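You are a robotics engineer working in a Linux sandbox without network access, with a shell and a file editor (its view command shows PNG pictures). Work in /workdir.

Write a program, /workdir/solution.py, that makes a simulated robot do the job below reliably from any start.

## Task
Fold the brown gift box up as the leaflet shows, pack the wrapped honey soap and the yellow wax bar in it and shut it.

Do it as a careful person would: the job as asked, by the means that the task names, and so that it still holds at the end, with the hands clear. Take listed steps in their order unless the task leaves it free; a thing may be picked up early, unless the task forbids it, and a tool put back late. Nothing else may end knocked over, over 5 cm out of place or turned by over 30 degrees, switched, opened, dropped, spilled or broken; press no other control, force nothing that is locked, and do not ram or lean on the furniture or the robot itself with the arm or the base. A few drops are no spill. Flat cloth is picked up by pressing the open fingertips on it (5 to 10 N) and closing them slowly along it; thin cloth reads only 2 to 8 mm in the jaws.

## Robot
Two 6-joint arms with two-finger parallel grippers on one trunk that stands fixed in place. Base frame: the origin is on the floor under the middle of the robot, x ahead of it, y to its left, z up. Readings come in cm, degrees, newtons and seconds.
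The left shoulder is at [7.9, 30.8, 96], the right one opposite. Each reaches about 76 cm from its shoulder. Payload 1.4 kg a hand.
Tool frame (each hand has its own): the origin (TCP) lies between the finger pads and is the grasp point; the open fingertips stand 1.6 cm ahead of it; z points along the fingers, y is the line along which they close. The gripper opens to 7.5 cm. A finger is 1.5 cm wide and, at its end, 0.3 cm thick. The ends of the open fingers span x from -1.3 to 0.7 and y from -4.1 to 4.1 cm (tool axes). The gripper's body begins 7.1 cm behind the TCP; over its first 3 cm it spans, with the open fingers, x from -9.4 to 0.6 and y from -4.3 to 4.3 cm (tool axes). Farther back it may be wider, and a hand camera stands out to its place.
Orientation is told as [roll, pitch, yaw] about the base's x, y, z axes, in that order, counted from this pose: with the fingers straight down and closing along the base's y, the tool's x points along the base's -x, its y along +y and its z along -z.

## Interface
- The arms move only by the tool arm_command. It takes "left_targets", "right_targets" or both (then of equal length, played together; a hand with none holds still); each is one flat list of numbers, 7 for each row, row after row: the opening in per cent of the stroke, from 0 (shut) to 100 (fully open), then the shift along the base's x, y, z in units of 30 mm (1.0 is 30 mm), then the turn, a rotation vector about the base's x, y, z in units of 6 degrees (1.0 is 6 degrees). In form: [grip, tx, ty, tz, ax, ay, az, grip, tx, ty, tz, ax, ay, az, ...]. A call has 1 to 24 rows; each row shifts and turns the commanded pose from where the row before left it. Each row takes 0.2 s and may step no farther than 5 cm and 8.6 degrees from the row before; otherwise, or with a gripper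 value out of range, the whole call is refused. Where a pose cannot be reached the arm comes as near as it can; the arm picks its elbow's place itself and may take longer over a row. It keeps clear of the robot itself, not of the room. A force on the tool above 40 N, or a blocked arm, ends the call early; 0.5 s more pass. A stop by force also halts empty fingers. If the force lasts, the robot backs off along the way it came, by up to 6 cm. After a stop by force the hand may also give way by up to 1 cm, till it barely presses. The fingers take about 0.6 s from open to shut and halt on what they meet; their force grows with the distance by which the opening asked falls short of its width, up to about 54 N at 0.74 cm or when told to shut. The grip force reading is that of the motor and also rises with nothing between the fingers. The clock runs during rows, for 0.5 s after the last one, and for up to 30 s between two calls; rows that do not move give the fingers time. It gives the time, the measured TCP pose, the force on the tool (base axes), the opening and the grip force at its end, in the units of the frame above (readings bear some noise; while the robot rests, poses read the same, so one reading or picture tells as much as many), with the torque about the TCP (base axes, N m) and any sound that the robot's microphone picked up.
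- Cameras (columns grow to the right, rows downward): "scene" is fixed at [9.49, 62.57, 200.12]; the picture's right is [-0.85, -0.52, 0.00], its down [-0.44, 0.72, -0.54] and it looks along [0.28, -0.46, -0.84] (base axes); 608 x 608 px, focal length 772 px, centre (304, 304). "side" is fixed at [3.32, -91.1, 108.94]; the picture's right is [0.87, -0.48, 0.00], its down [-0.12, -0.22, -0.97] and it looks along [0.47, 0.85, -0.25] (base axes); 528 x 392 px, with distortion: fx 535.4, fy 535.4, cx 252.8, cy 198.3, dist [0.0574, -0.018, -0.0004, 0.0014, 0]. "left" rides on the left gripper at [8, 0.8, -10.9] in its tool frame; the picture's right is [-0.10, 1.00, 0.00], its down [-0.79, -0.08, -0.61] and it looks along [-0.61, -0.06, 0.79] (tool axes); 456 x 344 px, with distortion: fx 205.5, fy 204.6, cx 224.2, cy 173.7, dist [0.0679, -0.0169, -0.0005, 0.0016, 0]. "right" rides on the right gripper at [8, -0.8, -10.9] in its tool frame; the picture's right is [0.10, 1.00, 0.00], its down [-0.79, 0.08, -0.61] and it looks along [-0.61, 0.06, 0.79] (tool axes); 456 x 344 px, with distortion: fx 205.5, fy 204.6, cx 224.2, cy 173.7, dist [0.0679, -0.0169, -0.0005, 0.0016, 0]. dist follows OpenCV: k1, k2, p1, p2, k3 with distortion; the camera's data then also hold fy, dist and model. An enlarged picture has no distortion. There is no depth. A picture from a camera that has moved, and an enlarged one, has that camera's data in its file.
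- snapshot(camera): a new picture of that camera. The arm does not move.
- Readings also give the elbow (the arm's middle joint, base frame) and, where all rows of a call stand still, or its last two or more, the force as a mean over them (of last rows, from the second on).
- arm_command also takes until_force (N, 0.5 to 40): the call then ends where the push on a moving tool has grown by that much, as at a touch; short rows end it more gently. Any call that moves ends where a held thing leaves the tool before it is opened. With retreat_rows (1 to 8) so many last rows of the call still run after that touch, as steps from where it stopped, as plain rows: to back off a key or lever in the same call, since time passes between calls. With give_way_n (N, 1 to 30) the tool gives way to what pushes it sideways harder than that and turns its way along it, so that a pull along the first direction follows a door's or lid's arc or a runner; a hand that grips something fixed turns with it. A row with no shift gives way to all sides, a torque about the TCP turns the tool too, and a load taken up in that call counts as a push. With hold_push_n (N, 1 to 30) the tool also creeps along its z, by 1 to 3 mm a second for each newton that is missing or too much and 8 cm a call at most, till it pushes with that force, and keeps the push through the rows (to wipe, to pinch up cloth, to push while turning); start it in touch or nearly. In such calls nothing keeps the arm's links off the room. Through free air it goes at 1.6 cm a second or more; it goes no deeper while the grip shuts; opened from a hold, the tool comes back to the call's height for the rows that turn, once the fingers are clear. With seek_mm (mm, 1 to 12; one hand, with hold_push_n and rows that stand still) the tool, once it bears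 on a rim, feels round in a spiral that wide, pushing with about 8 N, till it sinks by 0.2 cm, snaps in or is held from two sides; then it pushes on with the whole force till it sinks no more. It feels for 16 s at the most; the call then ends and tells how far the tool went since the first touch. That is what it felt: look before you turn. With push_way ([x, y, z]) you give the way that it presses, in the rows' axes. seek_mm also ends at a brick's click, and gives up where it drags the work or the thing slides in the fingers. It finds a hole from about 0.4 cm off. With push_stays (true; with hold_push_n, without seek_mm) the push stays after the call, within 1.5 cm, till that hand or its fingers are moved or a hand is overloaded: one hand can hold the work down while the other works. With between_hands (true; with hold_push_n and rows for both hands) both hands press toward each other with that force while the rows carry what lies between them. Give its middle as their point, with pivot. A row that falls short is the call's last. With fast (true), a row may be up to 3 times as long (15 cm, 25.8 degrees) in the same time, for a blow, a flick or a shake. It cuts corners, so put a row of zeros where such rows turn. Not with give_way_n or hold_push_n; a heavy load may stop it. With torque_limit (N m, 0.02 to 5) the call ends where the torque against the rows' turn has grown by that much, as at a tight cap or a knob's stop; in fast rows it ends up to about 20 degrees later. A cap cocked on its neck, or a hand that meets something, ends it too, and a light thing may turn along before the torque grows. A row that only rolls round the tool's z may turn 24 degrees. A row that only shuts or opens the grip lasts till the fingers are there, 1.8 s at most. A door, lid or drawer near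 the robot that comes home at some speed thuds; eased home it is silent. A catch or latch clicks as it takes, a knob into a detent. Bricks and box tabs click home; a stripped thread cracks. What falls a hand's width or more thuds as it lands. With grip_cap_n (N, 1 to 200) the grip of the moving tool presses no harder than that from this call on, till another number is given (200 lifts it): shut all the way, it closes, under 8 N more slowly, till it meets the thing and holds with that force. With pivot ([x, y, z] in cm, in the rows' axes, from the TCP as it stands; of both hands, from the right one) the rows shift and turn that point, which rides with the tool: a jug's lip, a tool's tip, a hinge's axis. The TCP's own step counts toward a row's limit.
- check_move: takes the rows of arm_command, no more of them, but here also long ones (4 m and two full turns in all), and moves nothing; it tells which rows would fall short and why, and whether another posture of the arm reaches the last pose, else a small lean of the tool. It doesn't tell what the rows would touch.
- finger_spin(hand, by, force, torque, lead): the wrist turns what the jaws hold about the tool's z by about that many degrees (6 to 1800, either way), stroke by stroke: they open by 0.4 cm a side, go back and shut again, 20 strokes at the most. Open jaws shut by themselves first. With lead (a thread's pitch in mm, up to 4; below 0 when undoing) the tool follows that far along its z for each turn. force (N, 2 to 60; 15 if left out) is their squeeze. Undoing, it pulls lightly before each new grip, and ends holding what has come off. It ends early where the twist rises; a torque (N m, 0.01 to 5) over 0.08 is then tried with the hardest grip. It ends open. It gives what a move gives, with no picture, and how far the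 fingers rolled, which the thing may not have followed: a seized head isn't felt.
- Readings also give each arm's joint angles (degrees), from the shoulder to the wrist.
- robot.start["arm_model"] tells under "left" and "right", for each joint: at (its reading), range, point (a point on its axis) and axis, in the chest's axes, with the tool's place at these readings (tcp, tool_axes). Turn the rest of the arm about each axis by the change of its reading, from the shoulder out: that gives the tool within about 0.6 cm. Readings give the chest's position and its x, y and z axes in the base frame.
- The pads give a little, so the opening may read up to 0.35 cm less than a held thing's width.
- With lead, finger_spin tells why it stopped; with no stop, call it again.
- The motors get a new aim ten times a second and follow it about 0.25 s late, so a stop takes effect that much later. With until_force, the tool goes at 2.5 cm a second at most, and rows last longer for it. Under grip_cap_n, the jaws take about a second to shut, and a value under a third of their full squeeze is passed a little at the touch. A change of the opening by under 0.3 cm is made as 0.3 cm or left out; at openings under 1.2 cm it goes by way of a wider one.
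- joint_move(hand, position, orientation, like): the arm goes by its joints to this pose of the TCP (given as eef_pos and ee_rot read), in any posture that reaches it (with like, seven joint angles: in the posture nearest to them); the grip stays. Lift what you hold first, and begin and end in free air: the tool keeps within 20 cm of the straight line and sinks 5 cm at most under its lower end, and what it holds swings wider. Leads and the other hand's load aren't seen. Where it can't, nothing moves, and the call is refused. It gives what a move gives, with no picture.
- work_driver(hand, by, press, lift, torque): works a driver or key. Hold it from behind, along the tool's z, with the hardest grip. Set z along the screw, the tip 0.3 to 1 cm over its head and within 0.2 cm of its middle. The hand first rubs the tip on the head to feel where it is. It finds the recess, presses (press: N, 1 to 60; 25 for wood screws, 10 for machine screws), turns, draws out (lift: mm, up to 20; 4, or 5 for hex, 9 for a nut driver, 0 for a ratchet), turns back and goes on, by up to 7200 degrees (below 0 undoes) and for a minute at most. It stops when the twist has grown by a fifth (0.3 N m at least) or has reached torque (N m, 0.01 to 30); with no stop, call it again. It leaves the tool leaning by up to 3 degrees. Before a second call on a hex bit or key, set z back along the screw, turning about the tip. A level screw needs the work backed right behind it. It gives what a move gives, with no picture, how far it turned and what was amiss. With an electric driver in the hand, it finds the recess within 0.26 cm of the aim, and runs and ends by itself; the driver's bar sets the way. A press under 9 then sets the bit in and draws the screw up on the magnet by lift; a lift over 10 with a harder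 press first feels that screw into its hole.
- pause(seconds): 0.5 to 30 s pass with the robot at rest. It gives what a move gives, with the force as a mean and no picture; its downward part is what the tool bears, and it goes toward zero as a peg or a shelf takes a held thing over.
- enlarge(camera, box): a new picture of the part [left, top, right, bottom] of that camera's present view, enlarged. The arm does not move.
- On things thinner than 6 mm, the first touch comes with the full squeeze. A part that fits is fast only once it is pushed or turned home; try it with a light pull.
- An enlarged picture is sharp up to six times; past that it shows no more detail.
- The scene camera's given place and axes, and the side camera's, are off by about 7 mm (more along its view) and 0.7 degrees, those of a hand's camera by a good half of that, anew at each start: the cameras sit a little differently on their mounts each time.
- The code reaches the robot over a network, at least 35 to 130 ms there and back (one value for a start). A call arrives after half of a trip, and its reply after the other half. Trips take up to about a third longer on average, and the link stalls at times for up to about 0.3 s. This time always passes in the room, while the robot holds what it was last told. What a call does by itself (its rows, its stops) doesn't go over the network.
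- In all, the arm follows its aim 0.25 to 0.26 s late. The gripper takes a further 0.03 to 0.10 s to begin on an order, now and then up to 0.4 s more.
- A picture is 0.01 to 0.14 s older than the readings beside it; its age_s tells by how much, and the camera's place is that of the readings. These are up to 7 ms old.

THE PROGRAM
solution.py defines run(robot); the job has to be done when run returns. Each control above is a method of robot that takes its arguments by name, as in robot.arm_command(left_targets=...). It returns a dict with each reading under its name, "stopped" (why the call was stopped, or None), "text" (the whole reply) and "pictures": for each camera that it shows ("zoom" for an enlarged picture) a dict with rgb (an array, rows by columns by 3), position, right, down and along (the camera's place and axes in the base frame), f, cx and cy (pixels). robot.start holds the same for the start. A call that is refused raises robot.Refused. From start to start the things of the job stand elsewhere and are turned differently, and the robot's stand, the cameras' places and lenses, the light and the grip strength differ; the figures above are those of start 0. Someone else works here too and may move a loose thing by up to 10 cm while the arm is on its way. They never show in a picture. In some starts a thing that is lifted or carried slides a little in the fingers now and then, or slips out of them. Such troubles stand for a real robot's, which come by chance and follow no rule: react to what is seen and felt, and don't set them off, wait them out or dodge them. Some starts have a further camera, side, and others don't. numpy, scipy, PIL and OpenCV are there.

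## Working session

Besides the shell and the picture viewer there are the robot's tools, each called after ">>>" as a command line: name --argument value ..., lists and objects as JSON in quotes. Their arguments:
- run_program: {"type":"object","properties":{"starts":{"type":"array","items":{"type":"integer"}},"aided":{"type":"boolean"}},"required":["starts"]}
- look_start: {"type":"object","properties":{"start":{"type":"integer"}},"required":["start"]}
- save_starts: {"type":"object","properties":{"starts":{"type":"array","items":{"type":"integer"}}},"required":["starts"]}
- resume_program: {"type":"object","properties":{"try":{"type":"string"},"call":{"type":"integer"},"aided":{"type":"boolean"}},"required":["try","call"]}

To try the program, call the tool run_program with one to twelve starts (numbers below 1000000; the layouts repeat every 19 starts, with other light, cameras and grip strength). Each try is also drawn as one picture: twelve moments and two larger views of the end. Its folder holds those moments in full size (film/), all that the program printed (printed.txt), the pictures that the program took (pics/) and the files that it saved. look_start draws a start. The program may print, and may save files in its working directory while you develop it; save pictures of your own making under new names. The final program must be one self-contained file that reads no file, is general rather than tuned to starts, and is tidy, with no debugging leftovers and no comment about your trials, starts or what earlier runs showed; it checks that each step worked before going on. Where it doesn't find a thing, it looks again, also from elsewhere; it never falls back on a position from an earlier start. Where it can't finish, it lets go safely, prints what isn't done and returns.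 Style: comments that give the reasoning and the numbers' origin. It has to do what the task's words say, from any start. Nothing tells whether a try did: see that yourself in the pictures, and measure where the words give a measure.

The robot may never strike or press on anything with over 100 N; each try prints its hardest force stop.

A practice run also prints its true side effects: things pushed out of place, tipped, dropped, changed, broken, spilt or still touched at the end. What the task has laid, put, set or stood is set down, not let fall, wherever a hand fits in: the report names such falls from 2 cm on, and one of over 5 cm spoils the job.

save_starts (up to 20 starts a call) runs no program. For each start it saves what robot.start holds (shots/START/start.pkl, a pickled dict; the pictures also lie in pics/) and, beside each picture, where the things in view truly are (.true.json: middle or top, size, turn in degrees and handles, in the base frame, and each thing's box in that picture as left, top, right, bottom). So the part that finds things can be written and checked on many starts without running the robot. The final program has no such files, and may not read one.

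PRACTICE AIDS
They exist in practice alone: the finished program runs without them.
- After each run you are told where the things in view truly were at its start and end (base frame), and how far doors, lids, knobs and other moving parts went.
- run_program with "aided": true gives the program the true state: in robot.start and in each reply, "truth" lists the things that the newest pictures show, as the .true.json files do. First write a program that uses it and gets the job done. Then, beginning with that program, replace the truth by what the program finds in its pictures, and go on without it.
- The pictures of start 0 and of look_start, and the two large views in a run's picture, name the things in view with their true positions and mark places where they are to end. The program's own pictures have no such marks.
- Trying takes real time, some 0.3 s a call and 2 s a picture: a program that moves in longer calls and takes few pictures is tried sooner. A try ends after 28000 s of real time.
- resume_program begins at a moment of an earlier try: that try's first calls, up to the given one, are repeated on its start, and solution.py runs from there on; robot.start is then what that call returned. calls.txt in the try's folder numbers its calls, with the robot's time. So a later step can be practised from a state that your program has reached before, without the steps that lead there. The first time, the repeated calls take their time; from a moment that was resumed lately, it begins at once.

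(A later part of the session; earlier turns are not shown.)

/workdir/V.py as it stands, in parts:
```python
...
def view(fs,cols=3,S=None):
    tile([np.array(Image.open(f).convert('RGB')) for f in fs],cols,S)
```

View /workdir/runs/119_start358/film.png

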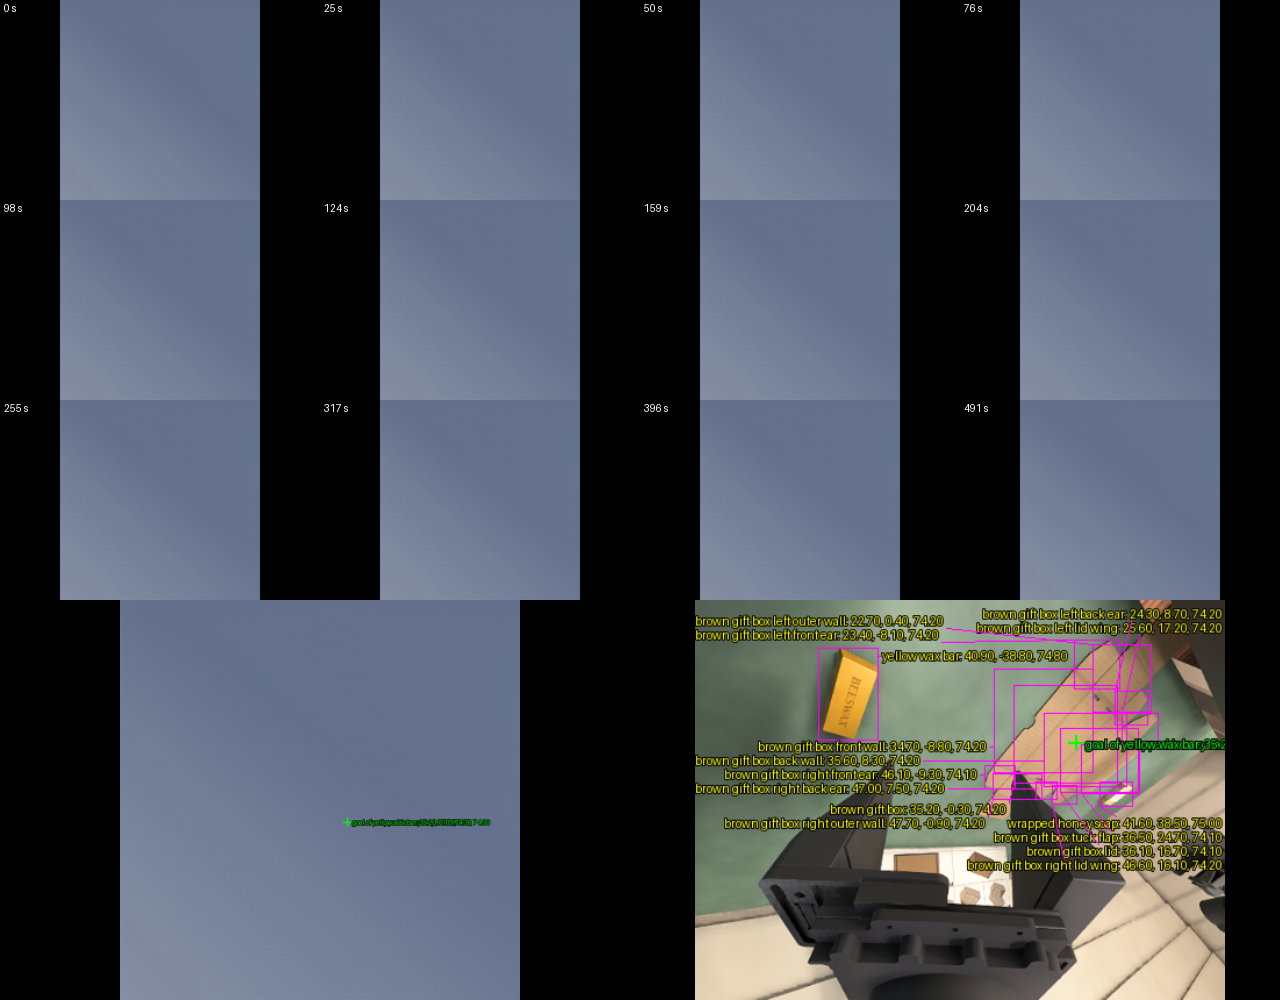

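```bash
cd /workdir && ls runs/119_start358/pics | head -8; cat runs/119_start358/pics/000_scene.json | head -30 | tr -d ' \n'; echo; python - <<'E'
from V import view
import glob
view(sorted(glob.glob('runs/119_start358/pics/000_*.png')),2)
E
cat fin/40_vision.py
```

```text
000_left.json
000_left.png
000_right.json
000_right.png
000_scene.json
000_scene.png
000_side.json
000_side.png
{"position":[-41.81,-60.59,228.11],"right":[0.687,-0.7266,0.0],"down":[-0.5973,-0.5647,-0.5695],"along":[0.4138,0.3913,-0.822],"f":835.2,"cx":304.0,"cy":304.0,"age_s":0.111}
# ======================================================================================
# Seeing. The card is found by laying its model's outline onto the edges in pictures.
# ======================================================================================

# Colour is taken as (log R/G, log R/B), which hardly changes with the light's strength.
# Against the green cloth the card reads (0.34, 0.44), the pale wall and the leaflet about
# (0.2, 0.2), the soap's wrapper (0.3, 0.6) and the wax (0.5, 1.3).
CARD_TINT = np.array([0.34, 0.44])

Outline = namedtuple("Outline", "panel point out free")


class Picture:
    """An undistorted picture, where it was taken from, and what its pixels look like."""

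    def __init__(self, camera, data, locate, errors):
        self.camera, self.f, self.centre = camera, data["f"], np.array([data["cx"], data["cy"]])
        self.locate, self.eye, self.slope = locate, locate(errors), None
        self.rgb, self.truth, self.n = data["rgb"], data.get("truth"), DEV.n  #DEV
        # A little blur and a floor of 6 grey levels keep the grain out of dark parts.
        logs = np.log(cv2.GaussianBlur(data["rgb"].astype(np.float32), (0, 0), 0.7) + 6)
        self.tint = logs[..., :1] - logs[..., 1:]
        self.light, self.glare = logs[..., 1], logs[..., 0] > np.log(248)
        # In glare the wax and the soap's wrapper both fade to cream: log G/B is 0.26 or more
        # for these, and less than 0.2 for white paper.
        self.cream = np.where(self.glare, ramp(logs[..., 1] - logs[..., 2], 0.23, 0.04), -1)
        self.clear = np.ones(self.light.shape, np.uint8)    # 0 where the robot is in the way

    def cloth_tint(self):
        """The cloth's colour. Cloth and card fill most of the table before the robot, so look
        for two common colours that differ as these two do."""
        spots = block(np.arange(24, 60), np.arange(-40, 40), (TABLE,))
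        spots = spots[(self.sample(self.clear, spots) > 0.99) & (self.sample(self.light, spots) > 4)]
        tints = np.stack([self.sample(self.tint[..., i], spots) for i in (0, 1)], axis=1)

        def near(red):
            return tints[np.abs(tints[:, 0] - red) < 0.06]

        red = max(np.arange(-0.6, 0.2, 0.02),
                  key=lambda r: len(near(r)) ** 0.5 + 0.8 * len(near(r + CARD_TINT[0])) ** 0.5)
        return np.median(np.r_[near(red), near(red + CARD_TINT[0]) - CARD_TINT], axis=0)

    def balance(self, cloth):
        """Take out the camera's colour cast; card is then > 0, anything else < 0."""
        self.tint = self.tint - cloth.astype(np.float32)
        # Where red is at the top of its range, it is truly higher. Cloth is never that bright.
        self.tint += (self.glare * np.maximum(0.3 - self.tint[..., 0], 0))[..., None]
        self.card = ramp(self.tint, (0.17, 0.3), 0.1).min(axis=2)

    def pixels(self, points):
        local = (points - self.eye[:3, 3]) @ self.eye[:3, :3]
        return self.centre - 0.5 + self.f * local[..., :2] / np.maximum(local[..., 2:], 0.01)

    def sample(self, image, points):
        """The image's values where it shows these points; 0 outside the picture."""
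        pixels = self.pixels(points)
        return map_coordinates(image, [pixels[..., 1], pixels[..., 0]], order=1, output=float)

    def hide(self, points):
        """Mark a convex part of the robot as in the way."""
        points = points[(points - self.eye[:3, 3]) @ self.eye[:3, 2] > 1]
        if len(points) > 2:
            cv2.fillConvexPoly(self.clear, cv2.convexHull(self.pixels(points).astype(np.int32)), 0)

    def outline(self, frames, whole=False):
        """The card's visible contour: free (nothing of it behind) or in front of itself."""
        eye, rotations = self.eye[:3, 3], frames[RIM_PANEL, :3, :3]
        point = np.einsum("nij,nj->ni", rotations, RIM_POINT) + frames[RIM_PANEL, :3, 3]
        outward, face = np.einsum("nij,nj->ni", rotations, RIM_OUT), rotations[:, :, 2]
        along, ray = np.cross(face, outward), point - eye
        out = unit(np.cross(ray, along))
        out *= np.sign((out * outward).sum(axis=1))[:, None]
        # Of the cut edge's two sides, the one that lies farther out makes the contour.
        point = point + face * CARD / 2 * np.sign((out * face).sum(axis=1))[:, None]
        keep = (whole | (self.sample(self.clear, point) > 0.99)) & (norm(np.cross(unit(ray), along)) > 0.3)
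        ray, past = ray[keep], (point + 0.25 * out)[keep] - eye
        hidden_by = (1 - first_hit(frames, eye, ray)) * norm(ray)
        behind = first_hit(frames, eye, past)
        # Card beyond a crease lies in much the same plane; that makes no contour.
        drop = ((np.minimum(behind, 9)[:, None] * past - ray) * face[keep]).sum(axis=1)
        free = np.isinf(behind)
        seen = (hidden_by < 0.4) & (free | (((behind - 1) * norm(ray) > 1.2) & (np.abs(drop) > 0.5)))
        keep[keep] = seen
        return Outline(RIM_PANEL[keep], point[keep], out[keep], free[seen])

    def crossings(self, outline, reach):
        """How far out of each contour point the nearest fitting edge lies (inf: none)."""
        step = max(0.05, reach / 25)
        wide = max(1, round(0.2 / step))
        count = int(reach / step) + wide + 1
        offsets = np.arange(-count, count + 1) * step
        points = outline.point[:, None] + offsets[:, None] * outline.out[:, None]
        card, light, clear = (self.sample(image, points)
                              for image in (self.card, self.light, self.clear))

        def beside(values, by):
            return values[:, wide + by:values.shape[1] - wide - 1 + by]

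        # A free edge is where card colour ends.
        inner, outer = beside(card, 0), beside(card, 1)
        ends = ((inner > 0) & (outer <= 0) & (beside(card, -wide) > 0)
                & (beside(card, wide + 1) < -0.3))
        # Card before card shows only as a step in brightness, of 15 % at least.
        jump = np.abs(beside(light, wide) - beside(light, 1 - wide))
        steps = ((jump > 0.15) & (jump >= np.roll(jump, 1, axis=1))
                 & (jump > np.roll(jump, -1, axis=1)) & (beside(card, wide + 1) > 0))
        free = outline.free[:, None]
        where = offsets[wide:-wide - 1] + step * np.where(
            free, inner / np.maximum(inner - outer, 1e-6), 0.5)
        found = np.where(free, ends, steps) & (beside(clear, -wide) * beside(clear, wide + 1) > 0.99)
        where = np.where(found, where, np.inf)
        return where[np.arange(len(where)), np.abs(where).argmin(axis=1)]

    def agreement(self, shape):
        """For each contour point: its panel, whether it is free, whether an edge is there, and
        whether it is lit. Under half the cloth's brightness, card and its shadow look alike."""
        outline = self.outline(panel_frames(shape))
        return (outline.panel, outline.free, np.abs(self.crossings(outline, 0.35)) < 0.35,
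                self.sample(self.light, outline.point) > np.log(68))

    def equations(self, shape, reach, ignored):
        """Misses between model and picture (cm), their weights, and how they change with the
        shape and with a nudge of the camera."""
        frames = panel_frames(shape)
        outline = self.outline(frames)
        miss = self.crossings(outline, reach)
        found = np.isfinite(miss) & ~ignored[outline.panel]
        point, out = outline.point[found], outline.out[found]

        def turning(centre):
            return np.radians(np.cross(point - centre, out))

        by_fold = np.stack([turning(apply(frame, panel.point)) @ (frame[:3, :3] @ panel.axis)
                            for frame, panel in zip(frames, PANELS.values())], axis=1)
        by_shape = np.c_[out[:, :2], turning(np.r_[shape[:2], 0])[:, 2],
                         by_fold * CARRIED_BY[outline.panel[found]]]
        by_camera = -np.c_[out, turning(self.eye[:3, 3])]
        return miss[found], np.where(outline.free[found], 1, 0.3), by_shape, by_camera


def slopes(function, at):
    """How a vector changes with each of its function's arguments."""
    return np.stack([(function(at + step) - function(at)) / 0.01 for step in 0.01 * np.eye(len(at))],
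                    axis=1)


def slide_outline(pictures, shape, reach, turn, step):
    """The shape, shifted and turned on a grid to where its outline best parts card from cloth."""
    shifts = block(*[np.arange(-reach, reach + 0.1, step)] * 2, (0,))
    turns = np.arange(-turn, turn + 0.1, 3 * step)
    scores, middle = np.zeros((len(turns), len(shifts))), np.r_[shape[:2], 0]
    for picture in pictures:
        outline = picture.outline(panel_frames(shape), whole=True)
        point, out = (a[outline.free][::3] for a in (outline.point, outline.out))
        for score, deg in zip(scores, turns):
            inner, outer = (picture.sample(picture.card * picture.clear, shifts[:, None]
                                           + apply(about(middle, Z, deg), point + by * out))
                            for by in (-0.7 * step, 0.7 * step))
            score += (inner - outer).sum(axis=1)
    i, j = np.unravel_index(scores.argmax(), scores.shape)
    return np.r_[shape[:2] + shifts[j, :2], shape[2] + turns[i], shape[3:]]


class Eyes:
    """A Kalman filter over the card's shape and the errors of both arms and the scene camera.
    While the card lies flat it is the target on which all of these are measured."""

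    SHAPE = slice(0, 20)
    ERRORS = {"scene": slice(20, 26), "left": slice(26, 48), "right": slice(48, 70)}
    NO_PANEL = np.zeros(len(PANELS), bool)

    def __init__(self, hands):
        self.hands, self.cloth, self.sway = hands, {}, 0
        self.calibrating, self.floor, self.pictures = True, [], []
        self.cameras = hands.robot.start["pictures"]
        # The blank lies flat somewhere within the arms' reach.
        self.mean = np.r_[42, np.zeros(25), ARM_ERRORS, ARM_ERRORS]
        self.covariance = np.diag(np.r_[30, 30, 180, [0.05] * 17, [0.8] * 6, ARM_SPREAD, ARM_SPREAD] ** 2)

    @property
    def shape(self):
        return self.mean[self.SHAPE]

    @property
    def box(self):
        return on_table(*self.mean[:3])

    def angle(self, name):
        return self.mean[3 + INDEX[name]]

    def expect(self, box):
        self.mean[:3] = box[0, 3], box[1, 3], yaw_of(box)

    def expect_angles(self, angles):
        for name, angle in angles.items():
            self.mean[3 + INDEX[name]] = angle

    def lock(self, angles):
        """These creases can move no more."""
        self.expect_angles(angles)
        for name in angles:
            i = 3 + INDEX[name]
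            self.covariance[i] = self.covariance[:, i] = self.sway[i - 3] = 0
            self.covariance[i, i] = 0.01

    def ignore_floor(self, edge):
        """The wooden floor before the table's near edge has the card's colour."""
        self.floor = [block(edge - np.arange(0, 60, 3), np.arange(-90, 91, 3), (TABLE,))]

    def robot_parts(self, camera):
        """Convex parts that cover the robot as far as it can stand in this camera's view."""
        cube = block(*[(-4, 4)] * 3)
        parts = [block((-15, 14), (-50, 50), (84, 91))] if camera == "scene" else []
        for arm in self.hands.arms:
            tool, hand = self.hands.where(arm), hand_parts(self.hands.gap(arm))
            if arm.name == camera:
                parts += [apply(tool, part) for part in hand[:3]]
                continue
            # From the shoulder to the hand, by way of the motor that sticks out at the wrist.
            _, points, directions = arm.chain(arm.read_joints(self.hands.reading))
            bones = np.r_[points[1:5], [points[4] + s * directions[4] for s in (-4, 4, 0)],
                          [apply(tool, (-4.4, 0, -11))]]
            parts += [apply(tool, part) for part in hand]
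            parts += [np.r_[a + cube, b + cube] for a, b in zip(bones, bones[1:])]
        return parts

    def shoot(self, camera, middle=None, half=30):
        """Take a picture; the scene camera is zoomed to half cm around a middle. Enlarged
        pictures come without distortion, so the hands' cameras are 'enlarged' in full."""
        known = self.cameras[camera]
        size = np.array(known["rgb"].shape[1::-1])
        if camera == "scene":
            middle = apply(self.box, (0, 4, 4)) if middle is None else middle
            local = apply(inverse(camera_pose(known)), middle)
            centre = np.array([known["cx"], known["cy"]]) + known["f"] * local[:2] / local[2]
            radius = min(half * known["f"] / local[2], size.min() / 2)
            corner = np.clip(centre - radius, 0, size - 2 * radius)
            frame = np.r_[corner, corner + 2 * radius]

            def locate(errors):
                return nudged(camera_pose(known), errors)
        else:
            arm, frame = getattr(self.hands, camera), np.r_[0, 0, size]
            tool = arm.locator(self.hands.reading)

            def locate(errors):
                return tool(errors) @ nudged(arm.camera, errors[12:18])

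        reply = self.hands.call("enlarge", camera=camera, box=[int(n) for n in frame])
        reply["pictures"]["zoom"]["truth"] = reply.get("truth")  #DEV
        picture = Picture(camera, reply["pictures"]["zoom"], locate, self.mean[self.ERRORS[camera]])
        for part in self.robot_parts(camera) + self.floor:
            picture.hide(part)
        if camera not in self.cloth:
            self.cloth[camera] = picture.cloth_tint()
        picture.balance(self.cloth[camera])
        return picture

    def accept(self, mean, covariance):
        self.mean, self.covariance = mean, covariance
        for arm in self.hands.arms:
            arm.errors = mean[self.ERRORS[arm.name]]
            arm.aim = arm.aim._replace(pose=arm.model(arm.aim.joints, arm.errors))

    def relocate(self, pictures):
        """Place pictures as well as the cameras are known now."""
        for picture in pictures:
            picture.eye = picture.locate(self.mean[self.ERRORS[picture.camera]])

    def fit(self, pictures, guess, reaches, covariance, ignored=NO_PANEL):
        """The filter's update, begun from a guess; each round looks for edges less far (cm).
        Each picture also gets six unknowns of its own for the joints' play."""
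        count = len(self.mean)
        prior = np.r_[self.mean, np.zeros(6 * len(pictures))]
        play = np.concatenate([PLAY / (20 if p.camera == "scene" else 1) for p in pictures])
        known = np.diag(np.r_[np.zeros(count), play ** -2])
        known[:count, :count] = np.linalg.inv(covariance)
        state = np.r_[guess, prior[count:]]
        links = []
        for i, picture in enumerate(pictures):
            columns = self.ERRORS[picture.camera]
            link = np.zeros((columns.stop - columns.start, len(state)))
            link[:, columns], link[:6, count + 6 * i:count + 6 * i + 6] = np.eye(len(link)), np.eye(6)
            links.append(link)
            if picture.slope is None:
                picture.slope = slopes(lambda e: difference(picture.locate(e), picture.eye), link @ state)
        for reach in reaches:
            rows = []
            for picture, link in zip(pictures, links):
                picture.eye = picture.locate(link @ state)
                miss, weight, by_shape, by_camera = picture.equations(state[self.SHAPE], reach, ignored)
                slope = by_camera @ picture.slope @ link
                slope[:, self.SHAPE] = by_shape
                rows.append((miss, weight, slope))
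            miss, weight, slope = map(np.concatenate, zip(*rows))
            step = np.zeros(len(state))
            for _ in range(4):      # weigh down the edges that belong to something else
                trust = weight / (1 + ((slope @ step - miss) / (0.35 * reach)) ** 2) ** 2
                trust /= (0.1 + 0.3 * reach) ** 2
                information = known + slope.T @ (slope * trust[:, None])
                step = np.linalg.solve(information, slope.T @ (trust * miss) + known @ (prior - state))
            state = state + step
        for picture, link in zip(pictures, links):
            picture.eye = picture.locate(link @ state)
        return state[:count], np.linalg.inv(information)[:count, :count]

    @staticmethod
    def merit(pictures, shape, ignored=NO_PANEL):
        """Contour points that lie on edges count for a shape, the others against it."""
        panel, free, found, _ = map(np.concatenate, zip(*(p.agreement(shape) for p in pictures)))
        return np.sum(np.where(free, 1, 0.5) * (found - 0.45) * ~ignored[panel])

    def scan(self, pictures, shape, folds):
        """Try each crease through its range, leaving out the panels that hang on later ones."""
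        loose = [INDEX[name] for name in folds]
        for name, (low, high) in folds.items():
            index = loose.pop(0)
            later = CARRIED_BY[:, loose].any(axis=1)
            # Steps that move the farthest edge by about half a centimetre.
            angles = np.arange(low, high + 1, {"back": 1.5, "floor": 1.5, "lid": 2}.get(name, 4))
            trials = np.tile(shape, (len(angles), 1))
            trials[:, 3 + index] = angles
            shape = max(trials, key=lambda trial: self.merit(pictures, trial, later))
        return shape

    def absorb(self, pictures, moved=0.5, folds=None):
        """Update the card's shape from pictures, after it may have moved by about so many cm
        and the creases in folds may have gone to any angle within their (low, high).
        Tells whether the model fits them; if not, nothing is changed."""
        folds = folds or {}
        loose = [INDEX[name] for name in folds]
        ignored = CARRIED_BY[:, loose].any(axis=1)
        fits = []
        for search in (None, (12, 36, 1.5), (27, 180, 3))[2 * (moved > 20):]:
            start, slack = self.mean.copy(), np.zeros(len(self.mean))
            slack[:3] = np.array([1, 1, 3]) * (search[0] if search else moved)
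            slack[self.SHAPE][3:] = self.sway
            slack[self.SHAPE][3:][loose] = 40
            covariance = self.covariance + np.diag(slack ** 2)
            for name, (low, high) in folds.items():
                start[3 + INDEX[name]] = np.clip(self.angle(name), low, high)
            if search:
                self.relocate(pictures)
                start[self.SHAPE] = slide_outline(pictures, start[self.SHAPE], *search)
            reaches = (3.5, 3, 2.5, 2, 1.5, 1, 0.7)[0 if search or self.calibrating or moved > 1 else 3:]
            placed = self.fit(pictures, start, reaches, covariance, ignored)[0]
            placed[self.SHAPE] = self.scan(pictures, placed[self.SHAPE], folds)
            # Two guesses at the creases: as the scan has them, and as they were expected.
            for guess, first in [(placed, ())] + [(start, reaches)] * bool(folds):
                mean, spread = self.fit(pictures, guess, first + (1, 0.7, 0.5, 0.35, 0.3), covariance)
                shape = mean[self.SHAPE]
                _, free, found, lit = map(np.concatenate, zip(*(p.agreement(shape) for p in pictures)))
                fits.append((self.merit(pictures, shape), found[free & (found | lit)], mean, spread,
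                             [p.eye for p in pictures]))
            _, found, mean, covariance, eyes = max(fits, key=lambda fit: fit[0])
            for picture, eye in zip(pictures, eyes):
                picture.eye = eye
            dev_fit(self, pictures, mean, covariance, found, folds)  #DEV
            if len(found) < 50:     # too little of the card is in view to tell
                return False
            if found.mean() > 0.8:  # a right fit has some 90 % of the free contour on edges
                break
        if found.mean() > 0.6:
            self.accept(mean, covariance)
        return found.mean() > 0.6

    def glance(self, moved=0.5, folds=None):
        """Measure the card anew from where the hands are, if enough of it is to be seen."""
        self.pictures = [self.shoot(camera) for camera in ("left", "right", "scene")]
        return self.absorb(self.pictures, moved, folds)

    def look(self, moved=0.5, folds=None):
        if not self.glance(moved, folds):
            raise Trouble("the box is not to be seen as expected")

    def measure_fingertips(self, arm, pictures):
        """Tie a hand's camera to its open fingertips. They are what stays dark in all of its
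        pictures; their ends lie at x = 0.6, y = +-3.9, z = 1.55 in the tool frame."""
        view = pictures[0]
        light = np.percentile([p.light for p in pictures], 70, axis=0)
        columns = self.ERRORS[arm.name]

        def expected(errors):
            local = apply(inverse(nudged(arm.camera, errors[12:18])), block((0.6,), (-3.9, 3.9), (1.55,)))
            return (view.centre - 0.5 + view.f * local[:, :2] / local[:, 2:]).ravel()

        seen = []
        for x, y in expected(self.mean[columns]).reshape(2, 2).astype(int):
            window = light[y - 14:y + 22, x - 14:x + 15]
            dark = window < np.log(np.exp([np.percentile(window, 5), np.median(window[:5])]).mean())
            top = np.argmax(dark.sum(axis=1) >= 2)
            seen += [x - 14 + np.nonzero(dark[top:top + 4])[1].mean(), y - 14 + top - 0.5]
        slope = np.zeros((4, len(self.mean)))
        slope[:, columns] = slopes(expected, self.mean[columns])
        miss = seen - expected(self.mean[columns])
        spread = np.linalg.inv(slope @ self.covariance @ slope.T + 0.7 ** 2 * np.eye(4))   # 0.7 px of error
        log("tips", arm.name, miss, miss @ spread @ miss)  #DEV
        if miss @ spread @ miss < 25:
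            gain = self.covariance @ slope.T @ spread
            self.accept(self.mean + gain @ miss, self.covariance - gain @ slope @ self.covariance)

    def begin_folding(self):
        """A folded box is a worse target than the flat blank: keep the errors as they are now,
        and let creases sway by a few degrees from one look to the next."""
        self.covariance = np.diag(np.r_[np.ones(20), np.full(50, 1e-6)])
        self.calibrating, self.sway = False, np.r_[0.3, np.full(len(PANELS) - 1, 4.0)]
```

View /workdir/pics/sheet.png

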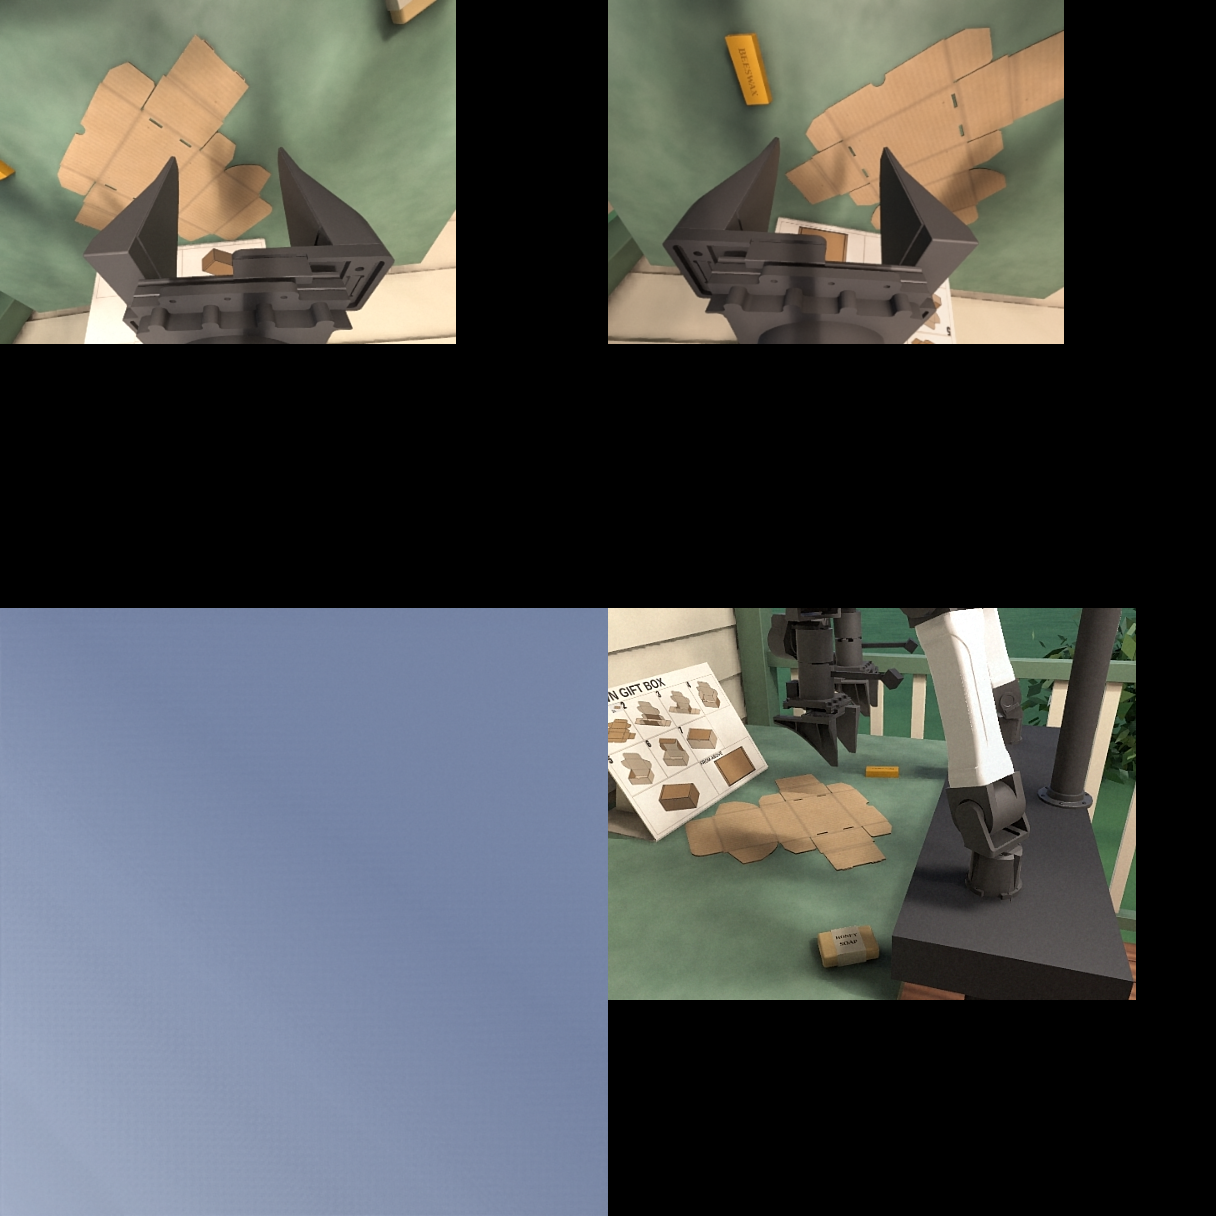

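```bash
cd /workdir && cat fin/45_table.py
```

```text
# ======================================================================================
# The table and the two bars.
# ======================================================================================

GRID_X, GRID_Y = np.arange(6, 90), np.arange(-66, 67)
GRID = block(GRID_X, GRID_Y, (TABLE,)).reshape(len(GRID_X), len(GRID_Y), 3)


def disc(radius):
    span = np.arange(-8, 9)
    return (np.hypot(span[:, None], span) <= radius).astype(np.float32)


def cloth_like(picture):
    """Sunlight makes the cloth a little warmer; the lawn beside the table is greener."""
    return ramp((0.11, 0.2), np.abs(picture.tint - (0.03, 0.04)), 0.02).min(axis=2)


def yellow(picture):
    """Against the cloth, log G/B is 0.1 for card, 0.2 for the soap, 0.5 to 1 for the wax.
    In the box's shade, lit by the card around it, card reads up to 0.5 and the wax near 1."""
    shade = np.clip(4.9 - picture.light, 0, 1.6)
    return ramp(picture.tint[..., 1] - picture.tint[..., 0], 0.33 + 0.22 * shade, 0.08)


def wax_like(picture):
    return np.maximum(yellow(picture), np.minimum(picture.cream, 0.5))


def soap_like(picture):
    """Anything redder than sunlit cloth, but for the wax; the card looks like this too."""
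    return np.minimum(ramp(picture.tint[..., 0], 0.135, 0.05), -yellow(picture))


def band_like(picture):
    """The soap's white paper band: redder than cloth, less yellow than card, not dark."""
    return np.minimum.reduce([soap_like(picture), ramp(picture.light, 4.3, 0.2), -picture.cream,
                              ramp(picture.tint[..., 0] - picture.tint[..., 1], -0.05, 0.04)])


def from_above(pictures, colour, height=0, frames=None):
    """What the pictures show at each cell of the grid, steep views counting most. Left out is
    what the robot hides and, if its frames are given, what lies in line with the card."""
    points, total, weights = (GRID + height * Z).reshape(-1, 3), 0, 1e-4
    for picture in pictures:
        eye = picture.eye[:3, 3]
        seen = picture.sample(picture.clear, points) > 0.99
        if frames is not None:
            seen[seen] = np.isinf(first_hit(frames, eye, points[seen] - eye))
        weight = seen * unit(points - eye)[:, 2] ** 4
        total, weights = total + weight * picture.sample(colour(picture), points), weights + weight
    return (total / weights).reshape(GRID.shape[:2]).astype(np.float32)


def large_patches(cells):
    """The connected parts of a map that are wider and larger than a bar and its shadow."""
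    solid = cv2.morphologyEx(cells.astype(np.uint8), cv2.MORPH_OPEN, np.ones((7, 7)))
    count, labels = cv2.connectedComponents(solid)
    return np.isin(labels, [i for i in range(1, count) if np.sum(labels == i) > 200])


def grown(cells, radius):
    return cv2.dilate(cells.astype(np.uint8), disc(radius).astype(np.uint8)) > 0


def commonest(numbers):
    """The whole number that has most of these next to it."""
    return np.convolve(np.bincount(numbers, minlength=3), (1, 2, 1), "same").argmax()


class Table:
    """How far each spot lies inside the table's edge, and how far from the leaflet."""

    def __init__(self, pictures, shape):
        cloth = from_above(pictures, cloth_like)
        # The robot's dark stand, which reaches to x = 14, can pass for cloth.
        green = large_patches((cloth > 0.5) & (GRID[..., 0] > 14))
        # The table stands square to the robot; each edge is where most rows of cloth end.
        near, right, left = (commonest(rows[rows.any(axis=1)].argmax(axis=1))
                             for rows in (green.T, green, green[:, ::-1]))
        self.near_edge, top = GRID_X[near], np.zeros_like(green)
        top[near:, right:len(GRID_Y) - left] = True
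        card = on_blank(apply(inverse(on_table(*shape[:3])), GRID))
        # What stands on the table hides the cloth under it from all sides. It must stay as it
        # is, and the robot's own stand is in the way as well.
        covered = top & (cloth < -0.6) & ~grown(card, 1)
        fixed = (grown(large_patches(covered), 2) & covered) | (norm(GRID[..., :2]) < 9)
        self.edge, self.free = (distance_transform_edt(cells) - distance_transform_edt(~cells)
                                for cells in (top, ~fixed))

    @staticmethod
    def read(chart, points):
        cells = (points - GRID[0, 0]).reshape(-1, 3).T[:2]
        return map_coordinates(chart, cells, order=1, mode="nearest").reshape(points.shape[:-1])

    def inside(self, points):
        return self.read(self.edge, points)

    def room(self, points):
        return self.read(self.free, points)


class Bar:
    """A cuboid with its length along the x of its pose. Its looks are parts of it: a length
    and that part's colour."""

    # Lines of sight are laid through these points around it, one to each 0.2 square cm.
    PATCH = block(*[np.arange(-8, 8.1, 0.45)] * 2, (0,)) @ rot(Z, 20)
    PATCH = PATCH[norm(PATCH) < 8]

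    def __init__(self, name, size, looks, table):
        self.name, self.size, self.looks, self.table = name, np.array(size), looks, table
        self.pose = None

    def lying(self, x, y, yaw, on=0):
        return shifted(on_table(x, y, yaw), (on + self.size[2] / 2) * Z)

    def distance(self, points):
        """Of points from the bar's footprint."""
        return norm(np.maximum(np.abs(apply(inverse(self.pose), points)) - self.size / 2, 0)[..., :2])

    def sights(self, pictures, frames, spot, colour):
        """Lines of sight around a spot: their origins and directions, how far they run till
        they meet the card, how like the colour they look, and how much they count."""
        rows = []
        for picture in pictures:
            eye, points = picture.eye[:3, 3], spot + self.PATCH
            rays = unit(points - eye)
            depth = first_hit(frames, eye, rays)
            keep = picture.sample(picture.clear, points) > 0.99
            # The soap doesn't stand out from the leaflet, and only its band does from the card.
            if colour is not wax_like:
                keep &= self.table.room(eye + rays * (TABLE - eye[2]) / rays[:, 2:]) > 0
            if colour is soap_like:
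                keep &= np.isinf(depth)
            # Flat views count less, as do those with fewer than 6 pixels to a cm.
            weight = rays[:, 2] ** 2 * min(picture.f / norm(spot - eye) / 6, 1)
            rows.append(np.c_[np.tile(eye, (len(rays), 1)), rays, depth,
                              picture.sample(colour(picture), points), weight][keep])
        return np.concatenate(rows).astype(np.float32)

    def cover(self, places, sights, length, grow=0):
        """[place, sight]: does the line meet that length of the bar before it meets the card?
        The sides count half, for they may lie in deep shade."""
        half, faces = self.size / 2 + grow, []
        for i in range(3):
            axis = places[:, :3, i].astype(np.float32)
            slope = axis @ sights[:, 3:6].T + 1e-9
            middle = ((axis * places[:, :3, 3]).sum(axis=1, keepdims=True) - axis @ sights[:, :3].T) / slope
            span = half[i] / np.abs(slope)
            faces.append((middle - span, middle + span, middle, slope))
        enter, leave, middle, slope = zip(*faces)
        met = np.max(enter, axis=0)
        inside = np.minimum(np.minimum(np.min(leave, axis=0), sights[:, 6]) - met,
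                            length / 2 + grow - np.abs((met - middle[0]) * slope[0]) + 9 * (length == self.size[0]))
        return np.clip(inside / 0.5 + 0.5, 0, 1) * np.where(met == enter[2], 1, 0.5)

    def fit(self, pictures, frames, guess, known):
        """The pose near a guess in which the bar's outline takes in most of its colours, and how
        well it parts them from the rest (0 to 1). A known pose is kept unless they speak against it."""
        views = [(length, self.sights(pictures, frames, guess[:3, 3], colour)) for length, colour in self.looks]
        offset, turns = ZERO, (0,) if known else (0, 45, 90, 135)
        for step, sparse in ((1, 5), (0.6, 3), (0.25, 1), (0.1, 1)):
            # A turn of 12 degrees moves the bar's end by about 1 cm.
            grid = block(*[step * np.arange(-2, 3)] * 3) * (1, 1, 12)
            offsets = offset + np.concatenate([grid + deg * Z for deg in turns])
            trials = np.array([guess @ pose(rot(Z, deg), (x, y, 0)) for x, y, deg in offsets])
            scores = sum(self.cover(trials, sights[::sparse], length) @ sights[::sparse, 7:].prod(axis=1)
                         for length, sights in views)
            best = np.argmax(sparse * scores - known * offsets ** 2 @ (1, 4, 0.05))
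            place, offset, turns = trials[best], offsets[best], (0,)
        qualities = []
        for length, sights in views:
            core, skin, around = (self.cover(place[None], sights, length, grow)[0] for grow in (-0.2, 0.3, 1))
            core, rim = core * sights[:, 8], (around > 0.4) * (skin == 0) * sights[:, 8]
            # A look counts if a fair part of it is seen, and of what lies around it.
            if min(core.sum(), rim.sum()) > 0.3 * length * self.size[1]:
                qualities.append((core / core.sum() - rim / rim.sum()) @ (sights[:, 7] > 0))
            elif length == self.looks[-1][0]:
                return place, 0
        return place, min(qualities)

    def guesses(self, pictures, frames, within):
        """Where the bar was; then spots where its colours stand out from their surroundings."""
        if self.pose is not None:
            yield self.pose
        mark, ring = 0, disc(7.5) - disc(6)
        for _, colour in self.looks:
            chart = from_above(pictures, colour, self.size[2] / 2, frames if colour is soap_like else None)
            mark = (mark + cv2.filter2D(chart, -1, disc(1.5) / disc(1.5).sum())
                    - 2 * cv2.filter2D(np.maximum(chart, 0), -1, ring / ring.sum()))
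        mark[(self.table.edge < 4) | (self.table.free < 2) | (GRID[..., 0] > 80)] = -9
        if self.pose is not None:
            mark[norm(GRID - self.pose[:3, 3]) > within] = -9
        for _ in range(5):
            spot = GRID[np.unravel_index(mark.argmax(), mark.shape)]
            mark[norm(GRID - spot) < 4] = -9
            yield self.lying(*spot[:2], 0, CARD * np.isfinite(first_hit(frames[:1], spot + Z, -Z[None]))[0])

    def find(self, pictures, shape, within=200):
        """Look for the bar lying within so many cm of where it was; tell whether it is there."""
        dev_find(self, pictures, shape, within)  #DEV
        frames, best, needed = panel_frames(shape), None, 0.6
        for guess in self.guesses(pictures, frames, within):
            # The three pictures that show the spot best: unhidden, and large.
            spot, known = guess[:3, 3], guess is self.pose
            shown = {p: p.sample(p.clear, spot + block((-3, 0, 3), (-3, 0, 3), (0,))).mean() for p in pictures}
            near = sorted((p for p in pictures if shown[p] > 0.3),
                          key=lambda p: (shown[p] < 0.7, norm(p.eye[:3, 3] - spot) / p.f))[:3]
            if near and needed < 0.8:
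                fitted, quality = self.fit(near, frames, guess, known)
                dev_bar(self, near, fitted, quality)  #DEV
                if quality + 0.1 * known > needed:
                    best, needed = fitted, quality + 0.1 * known
        if best is not None:
            self.pose = best
        return best is not None


def both_bars(table):
    return [Bar("soap", (7.8, 5.1, 2.1), ((7.8, soap_like), (3.7, band_like)), table),
            Bar("wax bar", (8.6, 3.6, 1.7), ((8.6, wax_like),), table)]
```

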